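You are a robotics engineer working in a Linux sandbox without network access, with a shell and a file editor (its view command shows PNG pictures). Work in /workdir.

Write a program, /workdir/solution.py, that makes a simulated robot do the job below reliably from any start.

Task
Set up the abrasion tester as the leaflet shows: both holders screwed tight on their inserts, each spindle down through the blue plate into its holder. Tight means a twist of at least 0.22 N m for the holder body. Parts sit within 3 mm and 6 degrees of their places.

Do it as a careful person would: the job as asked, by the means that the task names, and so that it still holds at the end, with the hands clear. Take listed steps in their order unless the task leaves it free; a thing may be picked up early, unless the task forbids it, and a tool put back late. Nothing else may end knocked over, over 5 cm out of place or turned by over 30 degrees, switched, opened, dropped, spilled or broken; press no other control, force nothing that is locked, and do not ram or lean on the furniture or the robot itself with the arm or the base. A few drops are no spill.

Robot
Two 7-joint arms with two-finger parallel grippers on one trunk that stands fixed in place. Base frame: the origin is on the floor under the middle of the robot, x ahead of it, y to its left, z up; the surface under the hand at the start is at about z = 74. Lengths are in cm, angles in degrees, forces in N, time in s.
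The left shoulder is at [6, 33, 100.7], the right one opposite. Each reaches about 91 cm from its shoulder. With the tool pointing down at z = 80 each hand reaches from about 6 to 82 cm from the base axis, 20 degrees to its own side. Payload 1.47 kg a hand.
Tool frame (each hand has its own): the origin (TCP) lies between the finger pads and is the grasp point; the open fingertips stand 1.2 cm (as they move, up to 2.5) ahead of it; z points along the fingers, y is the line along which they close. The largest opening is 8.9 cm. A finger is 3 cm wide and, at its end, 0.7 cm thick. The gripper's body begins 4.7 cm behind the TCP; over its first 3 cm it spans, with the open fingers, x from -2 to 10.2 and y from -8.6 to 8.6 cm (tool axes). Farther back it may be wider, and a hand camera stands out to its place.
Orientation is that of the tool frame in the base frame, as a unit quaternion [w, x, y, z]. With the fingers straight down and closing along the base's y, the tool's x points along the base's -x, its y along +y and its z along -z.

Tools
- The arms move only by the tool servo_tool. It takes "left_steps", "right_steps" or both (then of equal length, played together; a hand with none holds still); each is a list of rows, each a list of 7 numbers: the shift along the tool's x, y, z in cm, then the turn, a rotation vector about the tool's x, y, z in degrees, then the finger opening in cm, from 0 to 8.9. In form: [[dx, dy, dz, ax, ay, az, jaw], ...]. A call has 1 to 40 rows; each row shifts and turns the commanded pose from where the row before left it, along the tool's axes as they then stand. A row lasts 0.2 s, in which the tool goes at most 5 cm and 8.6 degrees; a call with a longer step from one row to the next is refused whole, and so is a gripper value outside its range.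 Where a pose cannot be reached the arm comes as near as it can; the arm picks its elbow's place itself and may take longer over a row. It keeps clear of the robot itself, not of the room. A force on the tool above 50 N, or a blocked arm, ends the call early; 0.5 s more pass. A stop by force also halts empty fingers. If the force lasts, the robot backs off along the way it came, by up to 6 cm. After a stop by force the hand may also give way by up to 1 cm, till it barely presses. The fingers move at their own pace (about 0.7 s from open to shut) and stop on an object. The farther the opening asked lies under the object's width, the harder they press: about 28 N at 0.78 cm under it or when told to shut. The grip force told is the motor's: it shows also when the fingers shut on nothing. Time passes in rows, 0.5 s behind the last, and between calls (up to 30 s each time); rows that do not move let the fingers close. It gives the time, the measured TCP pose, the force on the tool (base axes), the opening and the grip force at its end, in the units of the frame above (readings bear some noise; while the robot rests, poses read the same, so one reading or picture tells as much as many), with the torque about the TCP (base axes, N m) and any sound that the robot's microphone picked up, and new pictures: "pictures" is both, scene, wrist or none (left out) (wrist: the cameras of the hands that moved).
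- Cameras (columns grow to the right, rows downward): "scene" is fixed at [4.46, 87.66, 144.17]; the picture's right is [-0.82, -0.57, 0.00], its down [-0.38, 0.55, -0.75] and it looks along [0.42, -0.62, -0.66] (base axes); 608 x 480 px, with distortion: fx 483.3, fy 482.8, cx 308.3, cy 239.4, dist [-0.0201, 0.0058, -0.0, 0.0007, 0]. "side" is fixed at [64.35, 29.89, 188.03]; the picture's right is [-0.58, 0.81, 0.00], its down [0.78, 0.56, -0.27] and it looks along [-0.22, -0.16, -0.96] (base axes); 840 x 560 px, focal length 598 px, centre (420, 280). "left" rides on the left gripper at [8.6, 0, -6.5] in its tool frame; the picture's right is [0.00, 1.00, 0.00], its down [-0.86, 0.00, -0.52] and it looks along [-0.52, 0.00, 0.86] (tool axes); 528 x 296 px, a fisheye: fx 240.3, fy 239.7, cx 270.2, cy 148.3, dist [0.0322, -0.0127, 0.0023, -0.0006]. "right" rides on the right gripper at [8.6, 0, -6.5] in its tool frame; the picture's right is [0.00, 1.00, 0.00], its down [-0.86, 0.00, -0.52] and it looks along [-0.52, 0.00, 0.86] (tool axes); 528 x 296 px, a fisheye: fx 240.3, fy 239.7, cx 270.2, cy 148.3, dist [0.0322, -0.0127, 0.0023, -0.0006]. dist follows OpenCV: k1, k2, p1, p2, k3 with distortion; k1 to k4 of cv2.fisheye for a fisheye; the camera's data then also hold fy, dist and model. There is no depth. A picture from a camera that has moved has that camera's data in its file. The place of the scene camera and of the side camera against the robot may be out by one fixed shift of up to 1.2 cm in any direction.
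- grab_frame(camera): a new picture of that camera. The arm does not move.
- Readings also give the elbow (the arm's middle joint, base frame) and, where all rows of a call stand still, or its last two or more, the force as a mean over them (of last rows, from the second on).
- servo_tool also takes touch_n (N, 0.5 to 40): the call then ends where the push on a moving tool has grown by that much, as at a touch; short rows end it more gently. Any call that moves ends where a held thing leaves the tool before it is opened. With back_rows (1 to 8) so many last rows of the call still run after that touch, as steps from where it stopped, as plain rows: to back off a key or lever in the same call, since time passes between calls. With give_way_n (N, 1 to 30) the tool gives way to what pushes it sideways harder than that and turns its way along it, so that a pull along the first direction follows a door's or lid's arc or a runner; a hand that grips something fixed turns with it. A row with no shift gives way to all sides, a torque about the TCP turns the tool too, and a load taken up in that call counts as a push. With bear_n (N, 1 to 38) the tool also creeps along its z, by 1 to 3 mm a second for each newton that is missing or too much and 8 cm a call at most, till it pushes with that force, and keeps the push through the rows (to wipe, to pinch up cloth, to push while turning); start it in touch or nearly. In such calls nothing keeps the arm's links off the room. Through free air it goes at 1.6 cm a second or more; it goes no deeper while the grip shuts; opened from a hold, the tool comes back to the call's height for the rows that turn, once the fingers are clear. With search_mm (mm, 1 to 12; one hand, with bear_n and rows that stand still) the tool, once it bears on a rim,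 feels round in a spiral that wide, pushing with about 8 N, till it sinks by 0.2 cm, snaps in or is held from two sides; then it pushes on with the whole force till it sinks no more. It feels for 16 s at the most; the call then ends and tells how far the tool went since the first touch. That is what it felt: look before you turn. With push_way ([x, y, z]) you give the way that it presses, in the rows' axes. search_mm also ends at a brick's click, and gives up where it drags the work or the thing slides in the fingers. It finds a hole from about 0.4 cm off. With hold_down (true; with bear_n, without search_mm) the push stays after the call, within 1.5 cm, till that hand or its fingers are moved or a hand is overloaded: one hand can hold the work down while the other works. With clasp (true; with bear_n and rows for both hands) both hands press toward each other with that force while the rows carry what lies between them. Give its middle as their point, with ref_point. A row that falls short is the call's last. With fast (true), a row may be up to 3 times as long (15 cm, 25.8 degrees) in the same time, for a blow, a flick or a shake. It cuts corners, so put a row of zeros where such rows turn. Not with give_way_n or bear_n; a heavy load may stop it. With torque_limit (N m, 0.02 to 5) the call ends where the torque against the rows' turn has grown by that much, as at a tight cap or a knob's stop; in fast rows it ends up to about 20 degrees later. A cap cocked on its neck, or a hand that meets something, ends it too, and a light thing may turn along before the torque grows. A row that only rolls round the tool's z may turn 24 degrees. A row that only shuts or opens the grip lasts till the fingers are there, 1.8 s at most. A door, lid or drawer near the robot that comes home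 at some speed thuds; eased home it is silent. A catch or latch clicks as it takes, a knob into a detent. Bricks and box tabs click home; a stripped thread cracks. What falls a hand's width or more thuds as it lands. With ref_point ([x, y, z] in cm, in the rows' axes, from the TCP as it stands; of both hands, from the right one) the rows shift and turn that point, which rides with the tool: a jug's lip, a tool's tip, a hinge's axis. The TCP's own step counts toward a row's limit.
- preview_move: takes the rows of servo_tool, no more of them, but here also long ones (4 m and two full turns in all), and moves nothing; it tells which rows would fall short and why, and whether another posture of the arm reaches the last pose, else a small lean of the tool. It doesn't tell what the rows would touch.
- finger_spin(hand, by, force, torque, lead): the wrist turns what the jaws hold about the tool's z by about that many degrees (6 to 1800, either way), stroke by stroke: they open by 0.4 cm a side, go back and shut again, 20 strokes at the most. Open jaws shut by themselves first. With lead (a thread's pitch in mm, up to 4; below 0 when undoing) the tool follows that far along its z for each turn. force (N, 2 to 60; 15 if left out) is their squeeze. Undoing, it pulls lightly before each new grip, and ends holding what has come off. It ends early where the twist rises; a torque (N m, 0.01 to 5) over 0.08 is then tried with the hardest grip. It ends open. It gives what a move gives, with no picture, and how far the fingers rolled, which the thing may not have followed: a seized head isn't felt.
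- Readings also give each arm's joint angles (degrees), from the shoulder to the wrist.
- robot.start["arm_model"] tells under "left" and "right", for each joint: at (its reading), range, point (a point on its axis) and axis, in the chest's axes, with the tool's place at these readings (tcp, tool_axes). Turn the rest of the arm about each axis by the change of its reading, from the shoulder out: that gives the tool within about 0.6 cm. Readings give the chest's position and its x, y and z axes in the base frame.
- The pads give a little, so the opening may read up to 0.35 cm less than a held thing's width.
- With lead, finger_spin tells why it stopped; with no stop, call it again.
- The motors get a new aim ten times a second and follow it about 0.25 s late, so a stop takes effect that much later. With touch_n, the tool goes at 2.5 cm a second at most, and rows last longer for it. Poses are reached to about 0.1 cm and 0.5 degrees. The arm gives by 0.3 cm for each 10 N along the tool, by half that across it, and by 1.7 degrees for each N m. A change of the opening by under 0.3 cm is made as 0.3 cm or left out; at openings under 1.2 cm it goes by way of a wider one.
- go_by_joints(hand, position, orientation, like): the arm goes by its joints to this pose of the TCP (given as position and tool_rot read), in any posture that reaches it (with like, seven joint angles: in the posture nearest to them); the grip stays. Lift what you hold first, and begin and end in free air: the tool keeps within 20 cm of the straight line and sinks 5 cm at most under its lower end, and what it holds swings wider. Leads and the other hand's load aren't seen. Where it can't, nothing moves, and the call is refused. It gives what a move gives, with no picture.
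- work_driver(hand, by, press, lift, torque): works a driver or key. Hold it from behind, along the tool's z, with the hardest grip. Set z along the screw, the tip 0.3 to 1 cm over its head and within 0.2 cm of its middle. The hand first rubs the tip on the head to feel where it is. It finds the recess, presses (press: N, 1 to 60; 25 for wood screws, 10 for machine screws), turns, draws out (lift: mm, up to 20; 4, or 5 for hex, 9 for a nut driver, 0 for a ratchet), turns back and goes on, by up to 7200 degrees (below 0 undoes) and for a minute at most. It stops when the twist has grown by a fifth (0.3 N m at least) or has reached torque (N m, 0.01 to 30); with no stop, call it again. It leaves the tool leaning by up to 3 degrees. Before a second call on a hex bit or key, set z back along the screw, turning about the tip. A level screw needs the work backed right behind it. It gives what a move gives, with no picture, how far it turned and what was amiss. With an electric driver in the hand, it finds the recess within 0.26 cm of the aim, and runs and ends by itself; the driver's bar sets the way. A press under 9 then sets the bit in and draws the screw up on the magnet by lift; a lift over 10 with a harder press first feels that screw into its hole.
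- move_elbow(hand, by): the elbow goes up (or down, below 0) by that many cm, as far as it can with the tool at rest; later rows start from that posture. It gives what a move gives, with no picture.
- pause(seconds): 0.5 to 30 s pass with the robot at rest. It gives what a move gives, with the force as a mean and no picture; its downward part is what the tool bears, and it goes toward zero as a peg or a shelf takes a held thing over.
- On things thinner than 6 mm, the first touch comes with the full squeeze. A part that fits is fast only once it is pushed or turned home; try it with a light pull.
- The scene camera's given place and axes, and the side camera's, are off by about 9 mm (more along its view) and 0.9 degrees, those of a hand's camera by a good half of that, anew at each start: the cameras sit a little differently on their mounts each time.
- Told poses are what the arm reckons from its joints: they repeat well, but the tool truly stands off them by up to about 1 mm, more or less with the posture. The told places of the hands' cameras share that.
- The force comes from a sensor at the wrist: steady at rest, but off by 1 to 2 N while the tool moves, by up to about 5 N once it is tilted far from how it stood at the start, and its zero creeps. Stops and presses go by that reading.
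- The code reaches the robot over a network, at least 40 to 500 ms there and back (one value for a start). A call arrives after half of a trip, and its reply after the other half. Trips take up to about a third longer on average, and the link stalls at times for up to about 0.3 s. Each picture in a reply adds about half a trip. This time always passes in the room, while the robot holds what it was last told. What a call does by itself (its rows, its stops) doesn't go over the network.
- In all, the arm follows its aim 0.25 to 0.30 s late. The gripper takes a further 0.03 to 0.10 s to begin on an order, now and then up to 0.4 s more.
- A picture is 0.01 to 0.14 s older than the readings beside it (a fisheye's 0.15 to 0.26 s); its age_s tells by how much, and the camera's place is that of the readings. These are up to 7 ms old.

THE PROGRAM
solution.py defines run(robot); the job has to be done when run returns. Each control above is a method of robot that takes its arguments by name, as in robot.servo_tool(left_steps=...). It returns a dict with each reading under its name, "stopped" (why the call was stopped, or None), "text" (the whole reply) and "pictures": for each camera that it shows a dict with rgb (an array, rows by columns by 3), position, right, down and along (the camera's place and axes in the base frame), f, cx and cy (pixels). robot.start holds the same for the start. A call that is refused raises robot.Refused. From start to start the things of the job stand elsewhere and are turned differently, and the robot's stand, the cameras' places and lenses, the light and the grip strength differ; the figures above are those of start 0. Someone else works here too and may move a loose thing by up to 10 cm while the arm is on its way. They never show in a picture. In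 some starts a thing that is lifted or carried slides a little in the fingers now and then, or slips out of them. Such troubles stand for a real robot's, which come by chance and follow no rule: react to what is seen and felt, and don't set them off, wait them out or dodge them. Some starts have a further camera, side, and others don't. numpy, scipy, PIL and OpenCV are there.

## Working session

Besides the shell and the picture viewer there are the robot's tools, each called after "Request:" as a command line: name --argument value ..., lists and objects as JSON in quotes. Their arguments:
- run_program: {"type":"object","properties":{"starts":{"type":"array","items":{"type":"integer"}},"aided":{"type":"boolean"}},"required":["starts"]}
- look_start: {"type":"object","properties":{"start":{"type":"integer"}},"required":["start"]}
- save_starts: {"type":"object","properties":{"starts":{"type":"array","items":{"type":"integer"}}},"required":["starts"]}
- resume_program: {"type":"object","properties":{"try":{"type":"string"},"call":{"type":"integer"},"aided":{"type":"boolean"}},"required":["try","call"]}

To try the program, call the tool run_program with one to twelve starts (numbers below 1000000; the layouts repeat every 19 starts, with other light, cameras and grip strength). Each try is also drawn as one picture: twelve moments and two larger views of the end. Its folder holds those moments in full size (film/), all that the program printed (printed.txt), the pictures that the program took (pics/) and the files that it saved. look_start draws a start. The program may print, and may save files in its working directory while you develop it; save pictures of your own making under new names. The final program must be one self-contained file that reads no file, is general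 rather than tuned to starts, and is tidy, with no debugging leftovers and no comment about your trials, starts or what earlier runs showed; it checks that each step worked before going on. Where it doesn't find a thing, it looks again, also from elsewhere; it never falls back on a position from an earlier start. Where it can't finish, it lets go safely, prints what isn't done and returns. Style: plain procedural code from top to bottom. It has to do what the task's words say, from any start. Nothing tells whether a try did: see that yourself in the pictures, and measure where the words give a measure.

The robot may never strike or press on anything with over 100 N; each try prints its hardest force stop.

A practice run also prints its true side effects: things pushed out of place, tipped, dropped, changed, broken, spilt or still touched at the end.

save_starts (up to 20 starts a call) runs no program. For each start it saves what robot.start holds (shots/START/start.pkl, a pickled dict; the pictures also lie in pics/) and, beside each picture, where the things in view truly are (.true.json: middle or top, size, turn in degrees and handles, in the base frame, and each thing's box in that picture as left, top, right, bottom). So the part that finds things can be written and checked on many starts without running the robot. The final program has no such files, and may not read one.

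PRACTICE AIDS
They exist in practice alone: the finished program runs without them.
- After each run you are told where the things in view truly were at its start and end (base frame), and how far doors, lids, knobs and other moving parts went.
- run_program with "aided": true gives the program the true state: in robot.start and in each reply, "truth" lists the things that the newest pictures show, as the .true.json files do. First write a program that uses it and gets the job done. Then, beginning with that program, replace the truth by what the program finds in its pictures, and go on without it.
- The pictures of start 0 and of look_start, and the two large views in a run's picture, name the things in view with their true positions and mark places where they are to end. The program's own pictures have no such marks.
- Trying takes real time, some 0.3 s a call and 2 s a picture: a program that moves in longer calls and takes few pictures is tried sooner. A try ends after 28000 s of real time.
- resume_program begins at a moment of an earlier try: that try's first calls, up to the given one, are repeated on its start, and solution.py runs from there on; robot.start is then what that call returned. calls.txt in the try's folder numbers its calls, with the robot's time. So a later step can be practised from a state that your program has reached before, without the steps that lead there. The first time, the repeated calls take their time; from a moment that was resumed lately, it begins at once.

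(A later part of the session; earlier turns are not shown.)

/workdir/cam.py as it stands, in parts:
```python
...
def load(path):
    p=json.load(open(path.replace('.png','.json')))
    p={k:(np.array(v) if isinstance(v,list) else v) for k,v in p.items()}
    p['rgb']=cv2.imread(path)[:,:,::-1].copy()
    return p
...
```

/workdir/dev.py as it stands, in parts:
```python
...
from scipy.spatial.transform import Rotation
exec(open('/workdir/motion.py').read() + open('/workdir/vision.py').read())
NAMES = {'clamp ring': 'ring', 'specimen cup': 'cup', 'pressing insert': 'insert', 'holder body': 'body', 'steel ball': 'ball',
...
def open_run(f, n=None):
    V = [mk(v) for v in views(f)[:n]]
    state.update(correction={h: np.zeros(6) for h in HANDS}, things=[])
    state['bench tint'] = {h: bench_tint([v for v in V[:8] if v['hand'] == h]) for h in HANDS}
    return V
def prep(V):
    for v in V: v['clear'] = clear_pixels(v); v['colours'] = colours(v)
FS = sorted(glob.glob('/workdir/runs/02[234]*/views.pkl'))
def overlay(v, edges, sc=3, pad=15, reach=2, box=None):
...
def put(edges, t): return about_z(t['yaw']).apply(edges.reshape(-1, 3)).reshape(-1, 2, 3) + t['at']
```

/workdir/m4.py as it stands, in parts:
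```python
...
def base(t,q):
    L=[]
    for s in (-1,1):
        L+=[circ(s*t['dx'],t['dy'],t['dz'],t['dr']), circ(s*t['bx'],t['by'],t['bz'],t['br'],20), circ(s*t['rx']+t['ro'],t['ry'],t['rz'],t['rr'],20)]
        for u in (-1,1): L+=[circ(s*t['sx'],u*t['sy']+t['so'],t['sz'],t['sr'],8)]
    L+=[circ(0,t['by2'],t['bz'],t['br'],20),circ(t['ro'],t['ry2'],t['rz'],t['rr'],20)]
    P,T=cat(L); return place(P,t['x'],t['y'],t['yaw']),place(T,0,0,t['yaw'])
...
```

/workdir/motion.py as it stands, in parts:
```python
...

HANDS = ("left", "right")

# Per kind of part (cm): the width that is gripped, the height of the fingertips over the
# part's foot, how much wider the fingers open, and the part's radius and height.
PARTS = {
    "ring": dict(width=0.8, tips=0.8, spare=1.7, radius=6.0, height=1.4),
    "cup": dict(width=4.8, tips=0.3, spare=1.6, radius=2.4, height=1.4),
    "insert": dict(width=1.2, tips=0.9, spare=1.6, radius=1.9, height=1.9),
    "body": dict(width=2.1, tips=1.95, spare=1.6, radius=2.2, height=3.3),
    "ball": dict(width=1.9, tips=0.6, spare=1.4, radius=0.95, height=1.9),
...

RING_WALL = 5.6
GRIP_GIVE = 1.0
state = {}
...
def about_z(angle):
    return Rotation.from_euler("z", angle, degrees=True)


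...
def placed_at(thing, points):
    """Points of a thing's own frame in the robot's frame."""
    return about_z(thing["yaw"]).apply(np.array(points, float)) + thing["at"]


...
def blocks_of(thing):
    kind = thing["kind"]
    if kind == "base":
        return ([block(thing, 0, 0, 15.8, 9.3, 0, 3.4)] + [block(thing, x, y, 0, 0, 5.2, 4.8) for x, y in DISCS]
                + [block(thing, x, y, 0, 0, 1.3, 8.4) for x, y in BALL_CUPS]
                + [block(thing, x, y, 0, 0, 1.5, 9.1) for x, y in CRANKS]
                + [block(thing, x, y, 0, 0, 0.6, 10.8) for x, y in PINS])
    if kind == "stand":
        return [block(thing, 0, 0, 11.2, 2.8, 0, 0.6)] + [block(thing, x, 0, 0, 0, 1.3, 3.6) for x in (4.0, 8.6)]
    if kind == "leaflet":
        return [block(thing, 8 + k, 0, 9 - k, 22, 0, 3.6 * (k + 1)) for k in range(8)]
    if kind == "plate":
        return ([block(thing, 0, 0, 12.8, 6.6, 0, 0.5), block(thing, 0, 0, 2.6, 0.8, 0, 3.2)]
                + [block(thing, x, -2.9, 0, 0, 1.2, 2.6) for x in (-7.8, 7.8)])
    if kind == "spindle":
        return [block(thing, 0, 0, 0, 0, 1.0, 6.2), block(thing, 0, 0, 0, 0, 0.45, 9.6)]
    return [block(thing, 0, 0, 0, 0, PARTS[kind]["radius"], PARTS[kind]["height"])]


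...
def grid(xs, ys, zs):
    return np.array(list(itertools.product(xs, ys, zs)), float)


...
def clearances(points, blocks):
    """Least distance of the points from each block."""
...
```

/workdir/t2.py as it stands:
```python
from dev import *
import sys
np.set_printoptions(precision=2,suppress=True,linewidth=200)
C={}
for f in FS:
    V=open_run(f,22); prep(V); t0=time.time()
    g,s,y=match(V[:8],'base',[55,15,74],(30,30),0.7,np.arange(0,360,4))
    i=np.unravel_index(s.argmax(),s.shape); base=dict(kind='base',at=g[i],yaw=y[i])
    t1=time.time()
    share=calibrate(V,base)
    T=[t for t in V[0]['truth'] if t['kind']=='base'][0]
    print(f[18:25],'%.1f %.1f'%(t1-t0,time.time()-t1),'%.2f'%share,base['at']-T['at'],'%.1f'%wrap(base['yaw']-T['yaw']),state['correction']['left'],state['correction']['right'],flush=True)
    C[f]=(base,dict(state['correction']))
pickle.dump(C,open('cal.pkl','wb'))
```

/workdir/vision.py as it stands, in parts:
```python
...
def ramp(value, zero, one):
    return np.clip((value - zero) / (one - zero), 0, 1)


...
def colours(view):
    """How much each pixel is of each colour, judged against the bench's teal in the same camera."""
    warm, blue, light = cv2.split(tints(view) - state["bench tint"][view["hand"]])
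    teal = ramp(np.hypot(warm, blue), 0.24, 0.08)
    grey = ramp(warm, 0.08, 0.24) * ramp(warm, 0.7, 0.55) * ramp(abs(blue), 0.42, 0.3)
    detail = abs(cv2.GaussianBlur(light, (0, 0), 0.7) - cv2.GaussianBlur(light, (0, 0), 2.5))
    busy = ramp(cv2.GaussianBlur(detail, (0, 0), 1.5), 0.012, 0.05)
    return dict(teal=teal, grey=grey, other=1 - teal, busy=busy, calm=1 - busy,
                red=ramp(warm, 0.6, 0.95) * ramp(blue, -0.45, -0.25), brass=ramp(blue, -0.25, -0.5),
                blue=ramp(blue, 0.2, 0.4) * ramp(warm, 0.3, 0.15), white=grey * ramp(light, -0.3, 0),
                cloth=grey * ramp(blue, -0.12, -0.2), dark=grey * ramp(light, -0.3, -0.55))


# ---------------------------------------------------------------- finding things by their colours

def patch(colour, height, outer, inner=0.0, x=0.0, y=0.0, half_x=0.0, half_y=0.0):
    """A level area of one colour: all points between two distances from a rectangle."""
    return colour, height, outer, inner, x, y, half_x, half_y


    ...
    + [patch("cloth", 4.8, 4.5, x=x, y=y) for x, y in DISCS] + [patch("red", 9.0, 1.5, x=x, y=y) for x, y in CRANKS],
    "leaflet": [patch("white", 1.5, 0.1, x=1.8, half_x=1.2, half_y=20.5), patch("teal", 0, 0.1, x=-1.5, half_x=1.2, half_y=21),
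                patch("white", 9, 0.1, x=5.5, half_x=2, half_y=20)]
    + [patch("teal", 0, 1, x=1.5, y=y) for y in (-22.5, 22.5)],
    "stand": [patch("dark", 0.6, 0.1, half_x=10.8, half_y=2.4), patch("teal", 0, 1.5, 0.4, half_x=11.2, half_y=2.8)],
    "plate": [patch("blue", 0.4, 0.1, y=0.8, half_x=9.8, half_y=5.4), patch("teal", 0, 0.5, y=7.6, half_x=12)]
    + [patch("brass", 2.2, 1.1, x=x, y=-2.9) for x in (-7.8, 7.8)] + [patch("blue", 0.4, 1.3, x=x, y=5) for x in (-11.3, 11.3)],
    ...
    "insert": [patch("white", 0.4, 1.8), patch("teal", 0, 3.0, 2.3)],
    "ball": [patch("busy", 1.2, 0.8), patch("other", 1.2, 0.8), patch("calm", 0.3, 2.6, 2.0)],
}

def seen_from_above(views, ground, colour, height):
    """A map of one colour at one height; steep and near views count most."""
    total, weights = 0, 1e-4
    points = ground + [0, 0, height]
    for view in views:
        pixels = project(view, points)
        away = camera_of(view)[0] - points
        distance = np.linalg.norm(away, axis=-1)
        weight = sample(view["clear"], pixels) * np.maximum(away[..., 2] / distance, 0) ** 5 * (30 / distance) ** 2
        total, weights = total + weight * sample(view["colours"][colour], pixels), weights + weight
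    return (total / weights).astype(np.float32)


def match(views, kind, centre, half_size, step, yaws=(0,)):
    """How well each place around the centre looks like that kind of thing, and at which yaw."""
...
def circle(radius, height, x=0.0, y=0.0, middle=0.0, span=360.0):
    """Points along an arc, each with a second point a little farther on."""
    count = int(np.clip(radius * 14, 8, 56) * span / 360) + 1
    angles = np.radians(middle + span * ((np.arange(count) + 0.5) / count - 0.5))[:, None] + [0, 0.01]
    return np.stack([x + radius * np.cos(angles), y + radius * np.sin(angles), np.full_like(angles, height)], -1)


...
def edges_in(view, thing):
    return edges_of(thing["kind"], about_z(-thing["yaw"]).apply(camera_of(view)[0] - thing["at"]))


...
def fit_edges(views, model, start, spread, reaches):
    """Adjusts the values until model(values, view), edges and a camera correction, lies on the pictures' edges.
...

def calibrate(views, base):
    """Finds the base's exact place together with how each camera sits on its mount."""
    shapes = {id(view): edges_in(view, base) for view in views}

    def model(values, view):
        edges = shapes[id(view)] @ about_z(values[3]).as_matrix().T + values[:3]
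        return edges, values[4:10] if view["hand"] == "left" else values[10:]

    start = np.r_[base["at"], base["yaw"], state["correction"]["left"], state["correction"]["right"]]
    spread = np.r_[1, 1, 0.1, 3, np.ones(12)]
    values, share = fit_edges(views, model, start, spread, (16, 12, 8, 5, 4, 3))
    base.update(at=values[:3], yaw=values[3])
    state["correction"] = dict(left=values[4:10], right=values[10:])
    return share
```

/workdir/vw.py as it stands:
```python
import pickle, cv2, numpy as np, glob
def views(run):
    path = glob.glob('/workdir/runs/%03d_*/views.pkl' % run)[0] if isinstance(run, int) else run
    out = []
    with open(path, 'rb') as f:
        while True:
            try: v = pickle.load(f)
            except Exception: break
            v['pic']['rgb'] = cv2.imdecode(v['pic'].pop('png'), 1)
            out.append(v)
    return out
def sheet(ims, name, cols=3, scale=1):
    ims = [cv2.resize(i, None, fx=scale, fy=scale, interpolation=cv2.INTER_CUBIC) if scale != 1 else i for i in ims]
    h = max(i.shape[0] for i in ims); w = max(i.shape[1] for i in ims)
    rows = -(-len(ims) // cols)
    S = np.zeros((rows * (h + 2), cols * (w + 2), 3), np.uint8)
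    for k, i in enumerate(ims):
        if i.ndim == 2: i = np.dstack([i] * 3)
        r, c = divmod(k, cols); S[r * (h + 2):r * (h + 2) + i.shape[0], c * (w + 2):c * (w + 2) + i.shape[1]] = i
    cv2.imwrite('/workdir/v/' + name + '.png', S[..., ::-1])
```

```bash
cd /workdir && python - <<'EOF'
s=open('vision.py').read()
a=s.index("def calibrate")
s=s[:a]+'''def calibrate(views, base):
    """Finds the base's exact place together with how each camera sits on its mount."""
    shapes = {id(view): edges_in(view, base) for view in views}

    def model(values, view):
        edges = shapes[id(view)] @ about_z(values[2]).as_matrix().T + [*values[:2], BENCH]
        return edges, values[3:9] if view["hand"] == "left" else values[9:]

    start = np.r_[base["at"][:2], base["yaw"], state["correction"]["left"], state["correction"]["right"]]
    values, share = fit_edges(views, model, start, 1.0, (16, 12, 8, 5, 4, 3))
    base.update(at=np.r_[values[:2], BENCH], yaw=values[2])
    state["correction"] = dict(left=values[3:9], right=values[9:])
    return share
'''
open('vision.py','w').write(s)
m=open('motion.py').read().replace('HANDS = ("left", "right")\n','HANDS = ("left", "right")\nBENCH = 74.0\n'); open('motion.py','w').write(m)
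EOF
python t2.py; cat > t5.py <<'EOF'
from dev import *
C=pickle.load(open('cal.pkl','rb'))
ims=[]
for f in [FS[i] for i in (1,7,12,17)]:
    V=open_run(f,22); base,state['correction']=C[f]; prep(V)
    g=grid(np.arange(105,15,-.2),np.arange(85,-52,-.2),[74]).reshape(450,-1,3)
    for v in V:
        for k in range(3): v['colours'][k]=v['rgb'][...,k].astype(np.float32)
    ims.append(np.dstack([seen_from_above(V,g,k,.5) for k in range(3)]).astype(np.uint8))
sheet(ims,'a',cols=2,scale=1.3)
EOF
python t5.py
```

```text
start8/ 1.6 3.4 0.70 [-0.05  0.02  0.  ] -0.2 [-0.44  0.2   0.95 -0.4  -0.06  0.08] [-0.2  -0.13  0.4  -0.15  0.28 -0.29]
start19 1.7 2.7 0.70 [-0.04  0.06  0.  ] 0.2 [ 0.19 -0.    0.47  0.17 -0.32 -0.54] [0.39 0.25 0.05 0.11 0.41 0.09]
start20 1.7 2.9 0.71 [ 0.01 -0.    0.  ] 0.0 [ 0.4   0.54  0.41 -0.49  0.44 -0.02] [-0.15 -0.44  0.47 -0.65 -0.5  -0.57]
start21 1.5 2.6 0.71 [-0.01 -0.09  0.  ] 0.5 [ 0.03 -0.1   0.22 -0.41  0.2  -0.2 ] [-0.2   0.3  -0.51 -0.22 -0.3  -0.16]
start22 1.4 2.4 0.67 [-0.04  0.01  0.  ] -0.1 [ 0.09  0.04  0.55 -0.16 -0.78 -0.5 ] [-0.33  0.44 -0.29 -0.    0.44 -0.14]
start23 1.5 2.6 0.65 [-0.05 -0.04  0.  ] 0.1 [-0.17 -0.25 -0.12 -0.45  0.17  0.09] [ 0.06  0.16  0.34 -0.12 -0.02  0.41]
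start24 1.4 2.6 0.72 [-0.04 -0.07  0.  ] 0.3 [-0.23  0.58  0.36 -0.1   0.07 -0.54] [ 0.19  0.27 -1.21  0.21  0.13  0.26]
start25 1.6 2.9 0.61 [ 0.02 -0.07  0.  ] -0.4 [-0.13  0.47  0.05 -0.01  0.16  0.3 ] [-0.19  0.09 -0.24 -0.63 -0.2  -0.26]
start26 1.6 2.9 0.66 [ 0.01 -0.11  0.  ] -0.4 [-0.03  0.11 -0.3  -0.1  -0.59  0.25] [-0.02 -0.29  0.09 -0.43  0.58  0.18]
start28 1.6 2.8 0.71 [-0.   -0.11  0.  ] -0.2 [-0.16  0.27 -0.01 -0.86 -0.39  0.4 ] [ 0.37  0.52  0.12 -0.06 -0.18  0.45]
start29 1.5 2.9 0.72 [-0.03 -0.01  0.  ] 0.1 [ 0.18  0.28 -0.5   0.08 -0.49 -0.13] [ 0.06  0.38 -0.64  0.17  0.08 -0.24]
start30 1.6 3.1 0.68 [ 0.02 -0.01  0.  ] -0.2 [-0.39  0.52  0.23  0.16  0.62  0.05] [-0.3   0.5  -0.01  0.19 -0.53 -0.02]
start31 1.9 2.9 0.64 [-0.    0.07  0.  ] 0.3 [0.23 0.18 0.04 0.42 0.02 1.  ] [-0.22  0.32  0.15 -0.35 -0.15  0.19]
start32 1.9 3.1 0.69 [0.   0.12 0.  ] 0.6 [-0.17  0.55 -0.15  0.36 -0.63  0.43] [-0.44  0.35  0.77  0.   -0.11  0.33]
start33 1.9 3.0 0.64 [-0.04  0.07  0.  ] -0.2 [ 0.38  0.48 -0.49 -0.26  0.23  0.14] [ 0.12 -0.01  0.   -0.16 -0.22 -0.27]
start34 1.3 2.8 0.70 [ 0.05 -0.09  0.  ] -0.2 [ 0.19  0.36 -0.07 -0.45  0.25  0.32] [ 0.83  0.09  0.68 -0.34 -0.02 -0.44]
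start35 1.5 2.9 0.75 [-0.01 -0.03  0.  ] 0.3 [ 0.27 -0.3  -1.29 -0.14 -0.1   0.09] [-0.18  0.41 -1.37  0.06  0.02 -0.2 ]
start36 1.7 3.1 0.73 [ 0.05 -0.03  0.  ] -0.3 [-0.16 -0.46  0.39 -0.07  0.42  0.16] [ 0.38 -0.05 -0.37 -0.37 -0.64  0.33]
start37 1.6 3.3 0.64 [-0.08 -0.05  0.  ] -0.3 [-0.11 -0.17  0.22  0.19 -0.95  0.08] [-0.34  0.02  0.57  0.07  0.52 -0.35]
```

View /workdir/v/a.png

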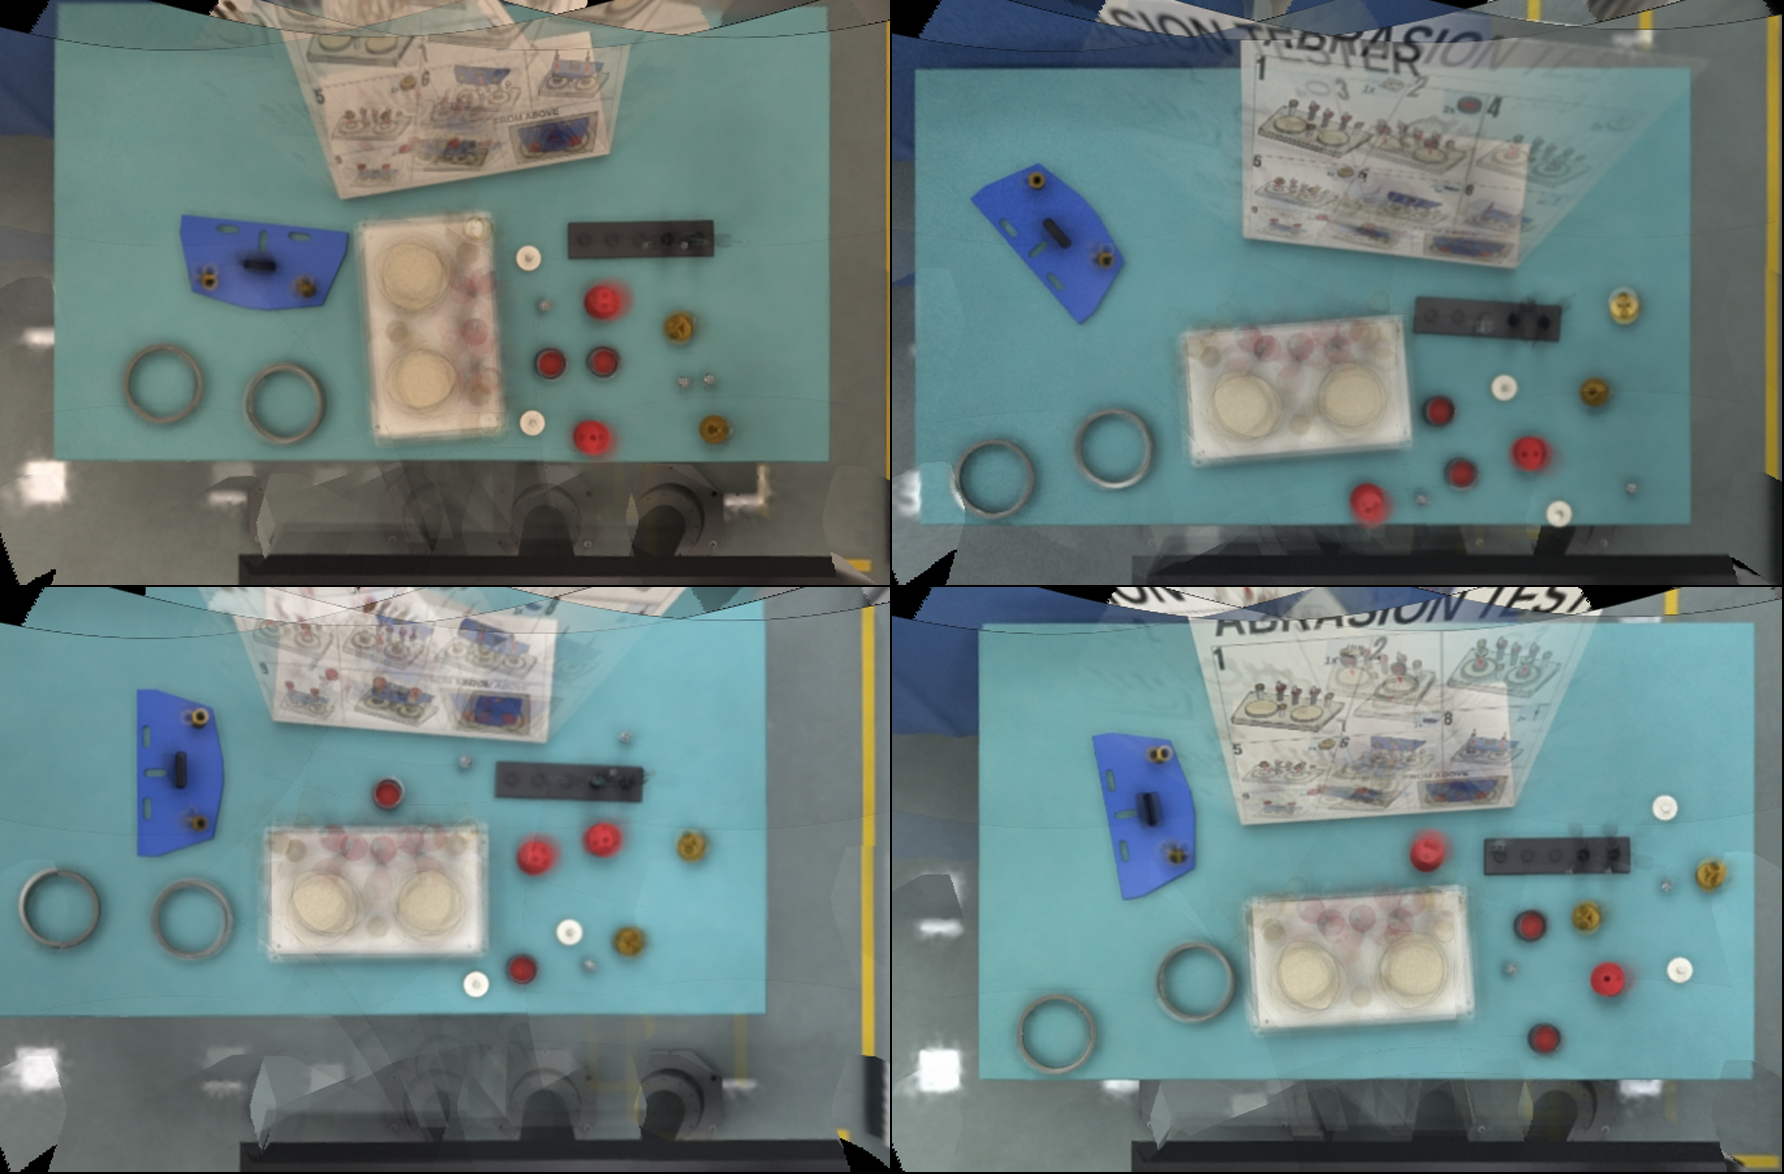

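```bash
cd /workdir && python - <<'EOF'
s=open('vision.py').read()
a=s.index('    "leaflet": [patch'); b=s.index('    "stand": [patch')
s=s[:a]+'''    "leaflet": [patch("white", 1.5, 0.1, x=1.8, half_x=1.2, half_y=20.5), patch("teal", 0, 0.1, x=-1.5, half_x=1.2, half_y=21)]
    + [patch("white", 1.5, 1, x=1.8, y=y) for y in (-20, 20)] + [patch("teal", 0, 1, x=1, y=y) for y in (-22.3, 22.3)],
'''+s[b:]
s=s.replace('''    "ball": [''','''    "spindle": [patch("dark", 3, 1.0), patch("dark", 6, 0.9), patch("busy", 9.4, 0.5), patch("teal", 6, 2.4, 1.6)],
    "ball": [''')
open('vision.py','w').write(s)
EOF
cat > t6.py <<'EOF'
from dev import *
import sys
C=pickle.load(open('cal.pkl','rb'))
def peaks(V,kind,n,yaws=(0,),step=.25,z=74):
    g,s,y=match(V,kind,[62,17,z],(46,68),step,yaws)
    B=[b for t in state['things'] for b in blocks_of(t) if not(t['kind']=='stand' and kind in('ball','spindle'))]
    out=[]
    while len(out)<n+1:
        i=np.unravel_index(s.argmax(),s.shape); sc=s[i]
        s[np.linalg.norm(g-g[i],axis=-1)<1.6*PARTS.get(kind,dict(radius=5))['radius']]=0
        if not B or clearances(g[i][None],np.array(B)).min()>.6: out.append(dict(kind=kind,at=g[i],yaw=y[i],score=sc))
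    return out
for f in FS:
    V=open_run(f,22); base,state['correction']=C[f]; prep(V); t0=time.time()
    state['things']=[base]; o=[]
    for kind,n,yaws in (('leaflet',1,np.arange(-30,31,2)),('plate',1,np.arange(0,360,4)),('stand',1,np.arange(0,180,3)),('ring',2,0),('weight',2,0),('cup',2,0),('body',2,0),('insert',2,0),('spindle',2,0),('ball',3,0)):
        P=peaks(V,kind,n,*((yaws,.6) if n==1 else ((0,),.25)),z=74.6 if kind=='spindle' else 74)
        state['things']+=P[:n]
        T=[t for t in V[0]['truth'] if t['kind']==kind]
        err=max([min(np.linalg.norm((p['at']-t['at'])[:2]) for p in P[:n]) for t in T] or [0])
        o.append('%s %.2f/%.2f e%.1f'%(kind[:4],P[n-1]['score'],P[n]['score'],err))
    L=state['things'][1]
    print(f[23:25],'%.0f'%(time.time()-t0),'|'.join(o),(L['at']-base['at'])[:2].round(),L['yaw'],flush=True)
EOF
python t6.py
```

```text
8/ 21 leaf 0.88/0.65 e0.0|plat 0.84/0.18 e0.2|stan 0.96/0.72 e0.0|ring 0.94/0.63 e0.3|weig 0.90/0.52 e0.2|cup 0.84/0.43 e0.2|body 0.93/0.33 e0.1|inse 0.97/0.55 e0.2|spin 0.73/0.72 e4.6|ball 0.86/0.86 e57.5 [25.  1.] -4.0
19 22 leaf 0.90/0.68 e0.0|plat 0.85/0.15 e0.4|stan 0.95/0.73 e0.0|ring 0.94/0.65 e0.3|weig 0.92/0.55 e0.3|cup 0.84/0.20 e0.3|body 0.96/0.32 e0.3|inse 0.96/0.63 e0.1|spin 0.77/0.74 e3.5|ball 0.87/0.87 e27.9 [22. -7.] 10.0
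20 21 leaf 0.92/0.73 e0.0|plat 0.85/0.12 e0.1|stan 0.96/0.74 e0.0|ring 0.94/0.64 e0.1|weig 0.95/0.58 e0.1|cup 0.81/0.48 e0.1|body 0.93/0.36 e0.1|inse 0.96/0.64 e0.1|spin 0.76/0.76 e3.2|ball 0.87/0.86 e63.0 [21. -8.] -2.0
21 20 leaf 0.88/0.65 e0.0|plat 0.84/0.17 e0.3|stan 0.92/0.70 e0.0|ring 0.95/0.64 e0.1|weig 0.91/0.51 e0.1|cup 0.85/0.33 e0.2|body 0.95/0.34 e0.2|inse 0.97/0.55 e0.3|spin 0.73/0.71 e2.0|ball 0.84/0.84 e22.0 [23.  4.] 2.0
22 21 leaf 0.91/0.72 e0.0|plat 0.80/0.14 e0.2|stan 0.96/0.72 e0.0|ring 0.92/0.64 e0.2|weig 0.97/0.57 e0.3|cup 0.83/0.21 e0.2|body 0.80/0.25 e0.2|inse 0.97/0.64 e0.1|spin 0.79/0.77 e5.7|ball 0.88/0.88 e79.9 [ 23. -11.] 0.0
23 21 leaf 0.89/0.68 e0.0|plat 0.83/0.12 e0.4|stan 0.96/0.73 e0.0|ring 0.95/0.64 e0.1|weig 0.91/0.57 e0.2|cup 0.86/0.36 e0.1|body 0.84/0.47 e0.2|inse 0.97/0.61 e0.3|spin 0.75/0.74 e12.9|ball 0.86/0.86 e81.2 [21. 10.] 2.0
24 21 leaf 0.91/0.67 e0.0|plat 0.82/0.16 e0.3|stan 0.95/0.72 e0.0|ring 0.95/0.65 e0.1|weig 0.93/0.61 e0.3|cup 0.85/0.21 e0.2|body 0.94/0.23 e0.3|inse 0.98/0.59 e0.3|spin 0.73/0.69 e0.2|ball 0.89/0.87 e71.8 [23. -2.] 8.0
25 20 leaf 0.88/0.71 e0.0|plat 0.85/0.19 e0.2|stan 0.93/0.69 e0.0|ring 0.91/0.65 e0.2|weig 0.91/0.52 e0.2|cup 0.84/0.38 e0.2|body 0.82/0.21 e0.1|inse 0.87/0.62 e0.3|spin 0.75/0.74 e1.5|ball 0.86/0.86 e27.4 [ 20. -13.] -8.0
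26 20 leaf 0.90/0.64 e0.0|plat 0.83/0.17 e0.4|stan 0.93/0.72 e0.0|ring 0.95/0.64 e0.2|weig 0.95/0.58 e0.2|cup 0.84/0.27 e0.1|body 0.93/0.49 e0.2|inse 0.99/0.56 e0.3|spin 0.69/0.69 e0.3|ball 0.86/0.86 e13.5 [24. -1.] 8.0
28 20 leaf 0.91/0.68 e0.0|plat 0.84/0.24 e0.4|stan 0.95/0.72 e0.0|ring 0.92/0.65 e0.1|weig 0.94/0.57 e0.1|cup 0.78/0.23 e0.2|body 0.94/0.31 e0.1|inse 0.97/0.56 e0.2|spin 0.71/0.68 e3.5|ball 0.83/0.83 e60.5 [26.  1.] 4.0
29 19 leaf 0.92/0.67 e0.0|plat 0.80/0.15 e0.3|stan 0.92/0.71 e0.0|ring 0.95/0.63 e0.1|weig 0.91/0.59 e0.0|cup 0.83/0.27 e0.3|body 0.94/0.31 e0.1|inse 0.97/0.63 e0.2|spin 0.75/0.73 e3.1|ball 0.86/0.85 e62.2 [25.  8.] -14.0
30 21 leaf 0.89/0.68 e0.0|plat 0.82/0.18 e0.1|stan 0.94/0.73 e0.0|ring 0.91/0.64 e0.2|weig 0.93/0.55 e0.2|cup 0.89/0.37 e0.1|body 0.94/0.33 e0.2|inse 0.96/0.61 e0.1|spin 0.74/0.70 e3.1|ball 0.85/0.85 e54.9 [23. -6.] 4.0
31 20 leaf 0.91/0.75 e0.0|plat 0.86/0.10 e0.2|stan 0.95/0.73 e0.0|ring 0.94/0.64 e0.2|weig 0.91/0.52 e0.3|cup 0.83/0.62 e0.3|body 0.92/0.27 e0.1|inse 0.97/0.62 e0.3|spin 0.76/0.75 e3.4|ball 0.86/0.86 e82.9 [24. -5.] -4.0
32 21 leaf 0.89/0.71 e0.0|plat 0.80/0.17 e0.6|stan 0.92/0.67 e0.0|ring 0.94/0.66 e0.2|weig 0.93/0.55 e0.2|cup 0.82/0.27 e0.3|body 0.89/0.34 e0.1|inse 0.98/0.60 e0.2|spin 0.69/0.68 e2.0|ball 0.86/0.85 e60.9 [22. -1.] -10.0
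33 20 leaf 0.88/0.69 e0.0|plat 0.80/0.17 e0.3|stan 0.93/0.71 e0.0|ring 0.94/0.64 e0.2|weig 0.91/0.55 e0.3|cup 0.85/0.32 e0.2|body 0.95/0.47 e0.1|inse 0.97/0.56 e0.1|spin 0.72/0.71 e0.2|ball 0.85/0.85 e17.1 [23. -8.] 4.0
34 20 leaf 0.88/0.70 e0.0|plat 0.82/0.19 e0.3|stan 0.94/0.73 e0.0|ring 0.94/0.64 e0.0|weig 0.93/0.55 e0.1|cup 0.84/0.41 e0.2|body 0.94/0.27 e0.0|inse 0.98/0.58 e0.3|spin 0.75/0.70 e4.4|ball 0.86/0.85 e16.8 [ 25. -12.] 4.0
35 22 leaf 0.88/0.66 e0.0|plat 0.83/0.19 e0.3|stan 0.93/0.72 e0.0|ring 0.94/0.63 e0.0|weig 0.93/0.57 e0.2|cup 0.82/0.32 e0.1|body 0.96/0.49 e0.1|inse 0.97/0.59 e0.1|spin 0.74/0.74 e2.5|ball 0.87/0.86 e10.5 [20. -1.] 0.0
36 24 leaf 0.87/0.69 e0.0|plat 0.81/0.17 e0.3|stan 0.93/0.72 e0.0|ring 0.93/0.64 e0.1|weig 0.90/0.56 e0.1|cup 0.82/0.29 e0.1|body 0.94/0.48 e0.3|inse 0.97/0.56 e0.2|spin 0.73/0.71 e0.5|ball 0.87/0.86 e112.8 [21. -3.] 4.0
37 23 leaf 0.88/0.75 e0.0|plat 0.79/0.18 e0.2|stan 0.93/0.70 e0.0|ring 0.95/0.68 e0.3|weig 0.95/0.54 e0.3|cup 0.81/0.28 e0.1|body 0.84/0.29 e0.1|inse 0.97/0.60 e0.3|spin 0.76/0.72 e2.1|ball 0.86/0.86 e70.3 [21. -1.] -10.0
```

```bash
cd /workdir && cat > t7.py <<'EOF'
from dev import *
import sys
C=pickle.load(open('cal.pkl','rb'))
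exec(open('t6.py').read().split('C=pickle')[1].split('\n',1)[1].split('for f in FS')[0])
ims=[]
for f in FS:
    V=open_run(f,22); base,state['correction']=C[f]; prep(V); t0=time.time()
    sp=[t for t in V[0]['truth'] if t['kind']=='spindle']
    d=(sp[1]['at']-sp[0]['at']); d/=np.linalg.norm(d); c=sp[0]['at']-4*d; c[2]=74
    o=[]
    for col,h,r in (('busy',6.5,1.2),('busy',9,.8),('dark',6.5,1),('dark',9,.6),('calm',.6,1.8)):
        vals=[]
        for x in (4,8.6,-4,-8.6):
            g=grid(np.arange(-r,r,.1),np.arange(-r,r,.1),[0]); g=g[np.linalg.norm(g,axis=1)<r][None]+c+x*d
            vals.append(seen_from_above(V,g,col,h).mean())
        o.append('%s%.0f %.2f/%.2f'%(col,h,np.mean(vals[:2]),np.mean(vals[2:])))
    for t in V[0]['truth']:
        if t['kind']!='ball': continue
        g=grid(np.arange(-3,3,.1),np.arange(-3,3,.1),[0]).reshape(60,60,3)+t['at']
        for v in V:
            for k in range(3): v['colours'][k]=v['rgb'][...,k].astype(np.float32)
        rgb=np.dstack([seen_from_above(V,g,k,1) for k in range(3)])
        ims.append(np.hstack([rgb]+[np.dstack([seen_from_above(V,g,k,1)*255]*3) for k in ('busy','other','dark')]).astype(np.uint8))
    print(f[23:25],'|'.join(o))
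sheet(ims,'a',cols=6,scale=1.2)
EOF
python t7.py
```

```text
8/ busy6 0.98/0.59|busy9 0.94/0.07|dark6 0.65/0.20|dark9 0.03/0.00|calm1 0.16/0.71
19 busy6 0.92/0.18|busy9 0.99/0.15|dark6 0.84/0.78|dark9 0.49/0.83|calm1 0.24/0.75
20 busy6 0.98/0.18|busy9 0.98/0.19|dark6 0.73/0.85|dark9 0.30/0.91|calm1 0.18/0.73
21 busy6 1.00/0.54|busy9 0.89/0.41|dark6 0.66/0.37|dark9 0.03/0.07|calm1 0.07/0.65
22 busy6 0.97/0.38|busy9 0.99/0.31|dark6 0.80/0.77|dark9 0.52/0.71|calm1 0.21/0.76
23 busy6 0.98/0.26|busy9 0.99/0.54|dark6 0.72/0.86|dark9 0.23/0.78|calm1 0.13/0.75
24 busy6 1.00/0.59|busy9 0.97/0.17|dark6 0.76/0.31|dark9 0.25/0.14|calm1 0.16/0.68
25 busy6 0.99/0.49|busy9 0.84/0.21|dark6 0.65/0.28|dark9 0.00/0.00|calm1 0.12/0.70
26 busy6 0.97/0.24|busy9 0.97/0.25|dark6 0.67/0.51|dark9 0.21/0.57|calm1 0.15/0.63
28 busy6 1.00/0.62|busy9 0.84/0.28|dark6 0.60/0.37|dark9 0.00/0.00|calm1 0.11/0.75
29 busy6 0.98/0.22|busy9 0.99/0.16|dark6 0.74/0.72|dark9 0.26/0.79|calm1 0.18/0.59
30 busy6 1.00/0.44|busy9 0.90/0.50|dark6 0.64/0.37|dark9 0.00/0.11|calm1 0.11/0.71
31 busy6 0.98/0.20|busy9 0.99/0.19|dark6 0.78/0.83|dark9 0.39/0.87|calm1 0.19/0.73
32 busy6 1.00/0.53|busy9 0.89/0.43|dark6 0.62/0.39|dark9 0.03/0.05|calm1 0.09/0.70
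33 busy6 0.93/0.31|busy9 0.99/0.35|dark6 0.86/0.59|dark9 0.57/0.64|calm1 0.24/0.70
34 busy6 1.00/0.54|busy9 0.93/0.39|dark6 0.67/0.28|dark9 0.01/0.02|calm1 0.09/0.64
35 busy6 0.96/0.38|busy9 0.99/0.32|dark6 0.78/0.52|dark9 0.32/0.39|calm1 0.17/0.67
36 busy6 0.95/0.34|busy9 0.98/0.24|dark6 0.79/0.48|dark9 0.34/0.50|calm1 0.18/0.57
37 busy6 1.00/0.51|busy9 0.93/0.25|dark6 0.63/0.21|dark9 0.01/0.00|calm1 0.10/0.66
```

View /workdir/v/a.png

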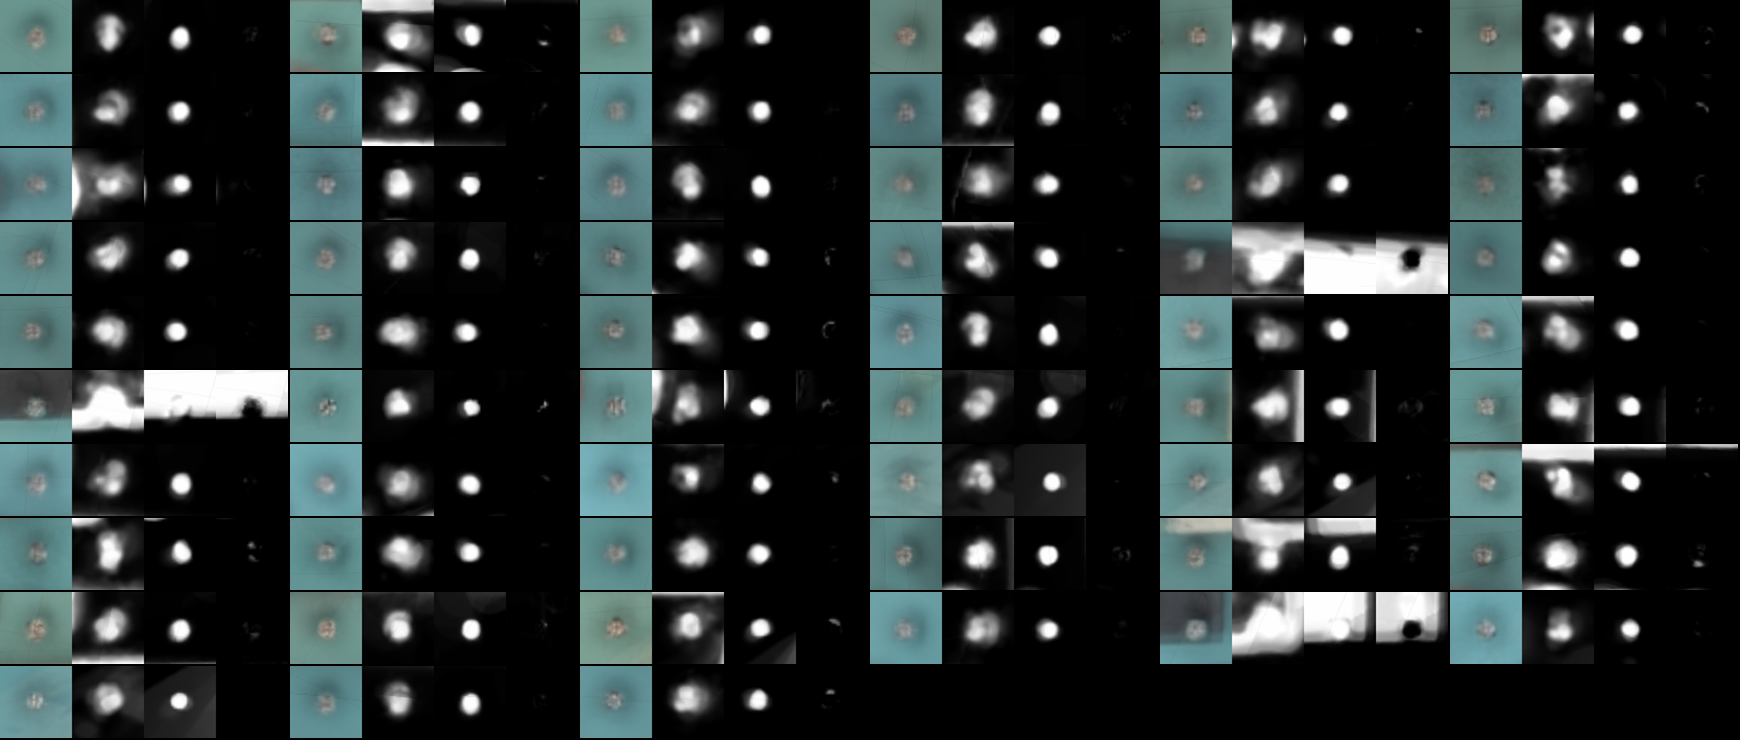

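```bash
cd /workdir && python - <<'EOF'
s=open('vision.py').read()
a=s.index('    detail = abs('); b=s.index('# ---------------------------------------------------------------- finding things by')
s=s[:a]+'''    dark = grey * ramp(light, -0.3, -0.55)
    shiny = (1 - teal) * ramp(light, -0.55, -0.3)
    detail = abs(cv2.GaussianBlur(light, (0, 0), 0.7) - cv2.GaussianBlur(light, (0, 0), 2.5))
    return dict(teal=teal, other=1 - teal, grey=grey, dark=dark, shiny=shiny, dull=1 - shiny,
                white=grey * ramp(light, -0.3, 0), cloth=grey * ramp(blue, -0.12, -0.2),
                red=ramp(warm, 0.6, 0.95) * ramp(blue, -0.45, -0.25), brass=ramp(blue, -0.25, -0.5),
                blue=ramp(blue, 0.2, 0.4) * ramp(warm, 0.3, 0.15),
                busy=ramp(cv2.GaussianBlur(detail, (0, 0), 1.5), 0.012, 0.05))


'''+s[b:]
s=s.replace('''half_x=11.2, half_y=2.8)],''','''half_x=11.2, half_y=2.8)]
    + [patch("busy", 9, 0.8, x=x) for x in SOCKETS],''')
a=s.index('    "spindle": [patch'); b=s.index('}\n\n\ndef seen_from')
s=s[:a]+'''    "ball": [patch("shiny", 1.2, 0.75), patch("dull", 1.2, 1.8, 1.2), patch("teal", 0, 6, 3)],
'''+s[b:]
open('vision.py','w').write(s)
m=open('motion.py').read().replace("for x in (4.0, 8.6)","for x in SOCKETS").replace('''RING_WALL = 5.6''','''SOCKETS = (4.0, 8.6)
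RING_WALL = 5.6'''); open('motion.py','w').write(m)
t=open('t6.py').read()
t=t.replace("np.arange(0,180,3)","np.arange(0,360,3)").replace("('spindle',2,0),","")
t=t.replace("    L=state","""    S=state['things'][3]; sp=[t['at'] for t in V[0]['truth'] if t['kind']=='spindle']; o.append(str(np.abs(placed_at(S,[[x,0,.6] for x in SOCKETS])-sp).max().round(1)))
    L=state""").replace("'|'.join(o)","'|'.join(o[2:3]+o[-2:])")
open('t6.py','w').write(t)
EOF
python t6.py
```

```text
8/ 21 stan 0.94/0.74 e0.0|ball 0.82/0.62 e0.3|0.2 [25.  1.] -4.0
19 21 stan 0.97/0.79 e0.0|ball 0.92/0.67 e0.2|0.2 [22. -7.] 10.0
20 21 stan 0.97/0.78 e0.0|ball 0.89/0.63 e0.2|0.4 [21. -8.] -2.0
21 20 stan 0.90/0.74 e0.0|ball 0.86/0.62 e0.3|0.6 [23.  4.] 2.0
22 21 stan 0.97/0.74 e0.0|ball 0.90/0.78 e0.2|0.3 [ 23. -11.] 0.0
23 21 stan 0.97/0.78 e0.0|ball 0.89/0.63 e0.2|0.1 [21. 10.] 2.0
24 22 stan 0.95/0.76 e0.0|ball 0.89/0.68 e0.2|0.1 [23. -2.] 8.0
25 21 stan 0.90/0.73 e0.0|ball 0.70/0.68 e0.4|0.7 [ 20. -13.] -8.0
26 22 stan 0.94/0.78 e0.0|ball 0.91/0.64 e0.4|0.2 [24. -1.] 8.0
28 20 stan 0.92/0.74 e0.0|ball 0.93/0.61 e0.3|0.6 [26.  1.] 4.0
29 19 stan 0.95/0.77 e0.0|ball 0.72/0.63 e0.3|0.2 [25.  8.] -14.0
30 21 stan 0.91/0.74 e0.0|ball 0.83/0.70 e0.2|0.2 [23. -6.] 4.0
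31 20 stan 0.97/0.79 e0.0|ball 0.88/0.63 e0.4|0.3 [24. -5.] -4.0
32 20 stan 0.90/0.73 e0.0|ball 0.85/0.61 e0.3|0.2 [22. -1.] -10.0
33 22 stan 0.95/0.78 e0.0|ball 0.86/0.68 e0.2|0.3 [23. -8.] 4.0
34 20 stan 0.92/0.76 e0.0|ball 0.85/0.65 e0.2|0.2 [ 25. -12.] 4.0
35 22 stan 0.96/0.77 e0.0|ball 0.80/0.63 e0.2|0.3 [20. -1.] 0.0
36 20 stan 0.96/0.78 e0.0|ball 0.79/0.64 e0.3|0.1 [21. -3.] 4.0
37 22 stan 0.94/0.76 e0.0|ball 0.85/0.64 e0.2|0.5 [21. -1.] -10.0
```

```bash
cd /workdir && python - <<'EOF'
s=open('vision.py').read()
s=s.replace('''    "ball": [patch("shiny", 1.2, 0.75), patch("dull", 1.2, 1.8, 1.2), patch("teal", 0, 6, 3)],
''','''    "ball": [patch("shiny", 1.2, 0.5), patch("shiny", 1.2, 0.8), patch("teal", 0, 6, 3)]
    + [patch("dull", 1.2, 0.4, x=x, y=y) for x in (-1.15, 1.15) for y in (-1.15, 1.15)],
''')
open('vision.py','w').write(s)
EOF
python t6.py | cut -c1-60 > t6.out &
cd /workdir; cat > t8.py <<'EOF'
from dev import *
C=pickle.load(open('cal.pkl','rb'))
f=FS[0]; V=open_run(f); base,state['correction']=C[f]; prep(V)
G={'ring':lambda e:[circle(6,1.4),circle(5.3,1.4),circle(6,0),circle(5.3,0)],
   'cup':lambda e:[circle(2.4,1.4),circle(2.0,1.4),circle(2.4,0),circle(2.0,.3)],
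   'insert':lambda e:[circle(1.9,0),circle(1.9,.5),circle(.6,1.9)],
   'body':lambda e:[circle(2.2,.9),circle(2.2,1.7),circle(1.1,3.3),circle(.5,3.3)]}
ims=[]
for i in (26,34,42,46,27,35,43,47):
    v=V[i]; k=v['kind']; at=v['at'] if 'at' in v else v['tool'][0]+v['tool'][1].apply(v['in_tool'])
    t=min([t for t in v['truth'] if t['kind']==k],key=lambda t:np.linalg.norm(t['at']-at))
    sc=2 if k=='ring' else 4.5
    ims.append(overlay(v,put(np.vstack(G[k](0)),t),sc=sc,box=230/sc))
sheet(ims,'a',cols=4)
EOF
python t8.py; wait; cat t6.out
```

```text
8/ 22 stan 0.94/0.74 e0.0|ball 0.90/0.72 e0.3|0.2 [25.  1.] 
19 19 stan 0.97/0.79 e0.0|ball 0.95/0.81 e0.3|0.2 [22. -7.] 
20 20 stan 0.97/0.78 e0.0|ball 0.94/0.63 e0.2|0.4 [21. -8.] 
21 20 stan 0.90/0.74 e0.0|ball 0.92/0.69 e0.3|0.6 [23.  4.] 
22 20 stan 0.97/0.74 e0.0|ball 0.94/0.75 e0.2|0.3 [ 23. -11.
23 20 stan 0.97/0.78 e0.0|ball 0.94/0.68 e0.2|0.1 [21. 10.] 
24 19 stan 0.95/0.76 e0.0|ball 0.93/0.76 e0.1|0.1 [23. -2.] 
25 20 stan 0.90/0.73 e0.0|ball 0.81/0.76 e0.4|0.7 [ 20. -13.
26 19 stan 0.94/0.78 e0.0|ball 0.94/0.68 e0.4|0.2 [24. -1.] 
28 21 stan 0.92/0.74 e0.0|ball 0.96/0.68 e0.3|0.6 [26.  1.] 
29 21 stan 0.95/0.77 e0.0|ball 0.83/0.74 e0.3|0.2 [25.  8.] 
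30 20 stan 0.91/0.74 e0.0|ball 0.91/0.76 e0.2|0.2 [23. -6.] 
31 19 stan 0.97/0.79 e0.0|ball 0.92/0.63 e0.4|0.3 [24. -5.] 
32 20 stan 0.90/0.73 e0.0|ball 0.88/0.65 e0.3|0.2 [22. -1.] 
33 22 stan 0.95/0.78 e0.0|ball 0.92/0.67 e0.2|0.3 [23. -8.] 
34 22 stan 0.92/0.76 e0.0|ball 0.91/0.72 e0.2|0.2 [ 25. -12.
35 23 stan 0.96/0.77 e0.0|ball 0.89/0.65 e0.2|0.3 [20. -1.] 
36 20 stan 0.96/0.78 e0.0|ball 0.86/0.71 e0.3|0.1 [21. -3.] 
37 21 stan 0.94/0.76 e0.0|ball 0.86/0.64 e0.2|0.5 [21. -1.] 
```

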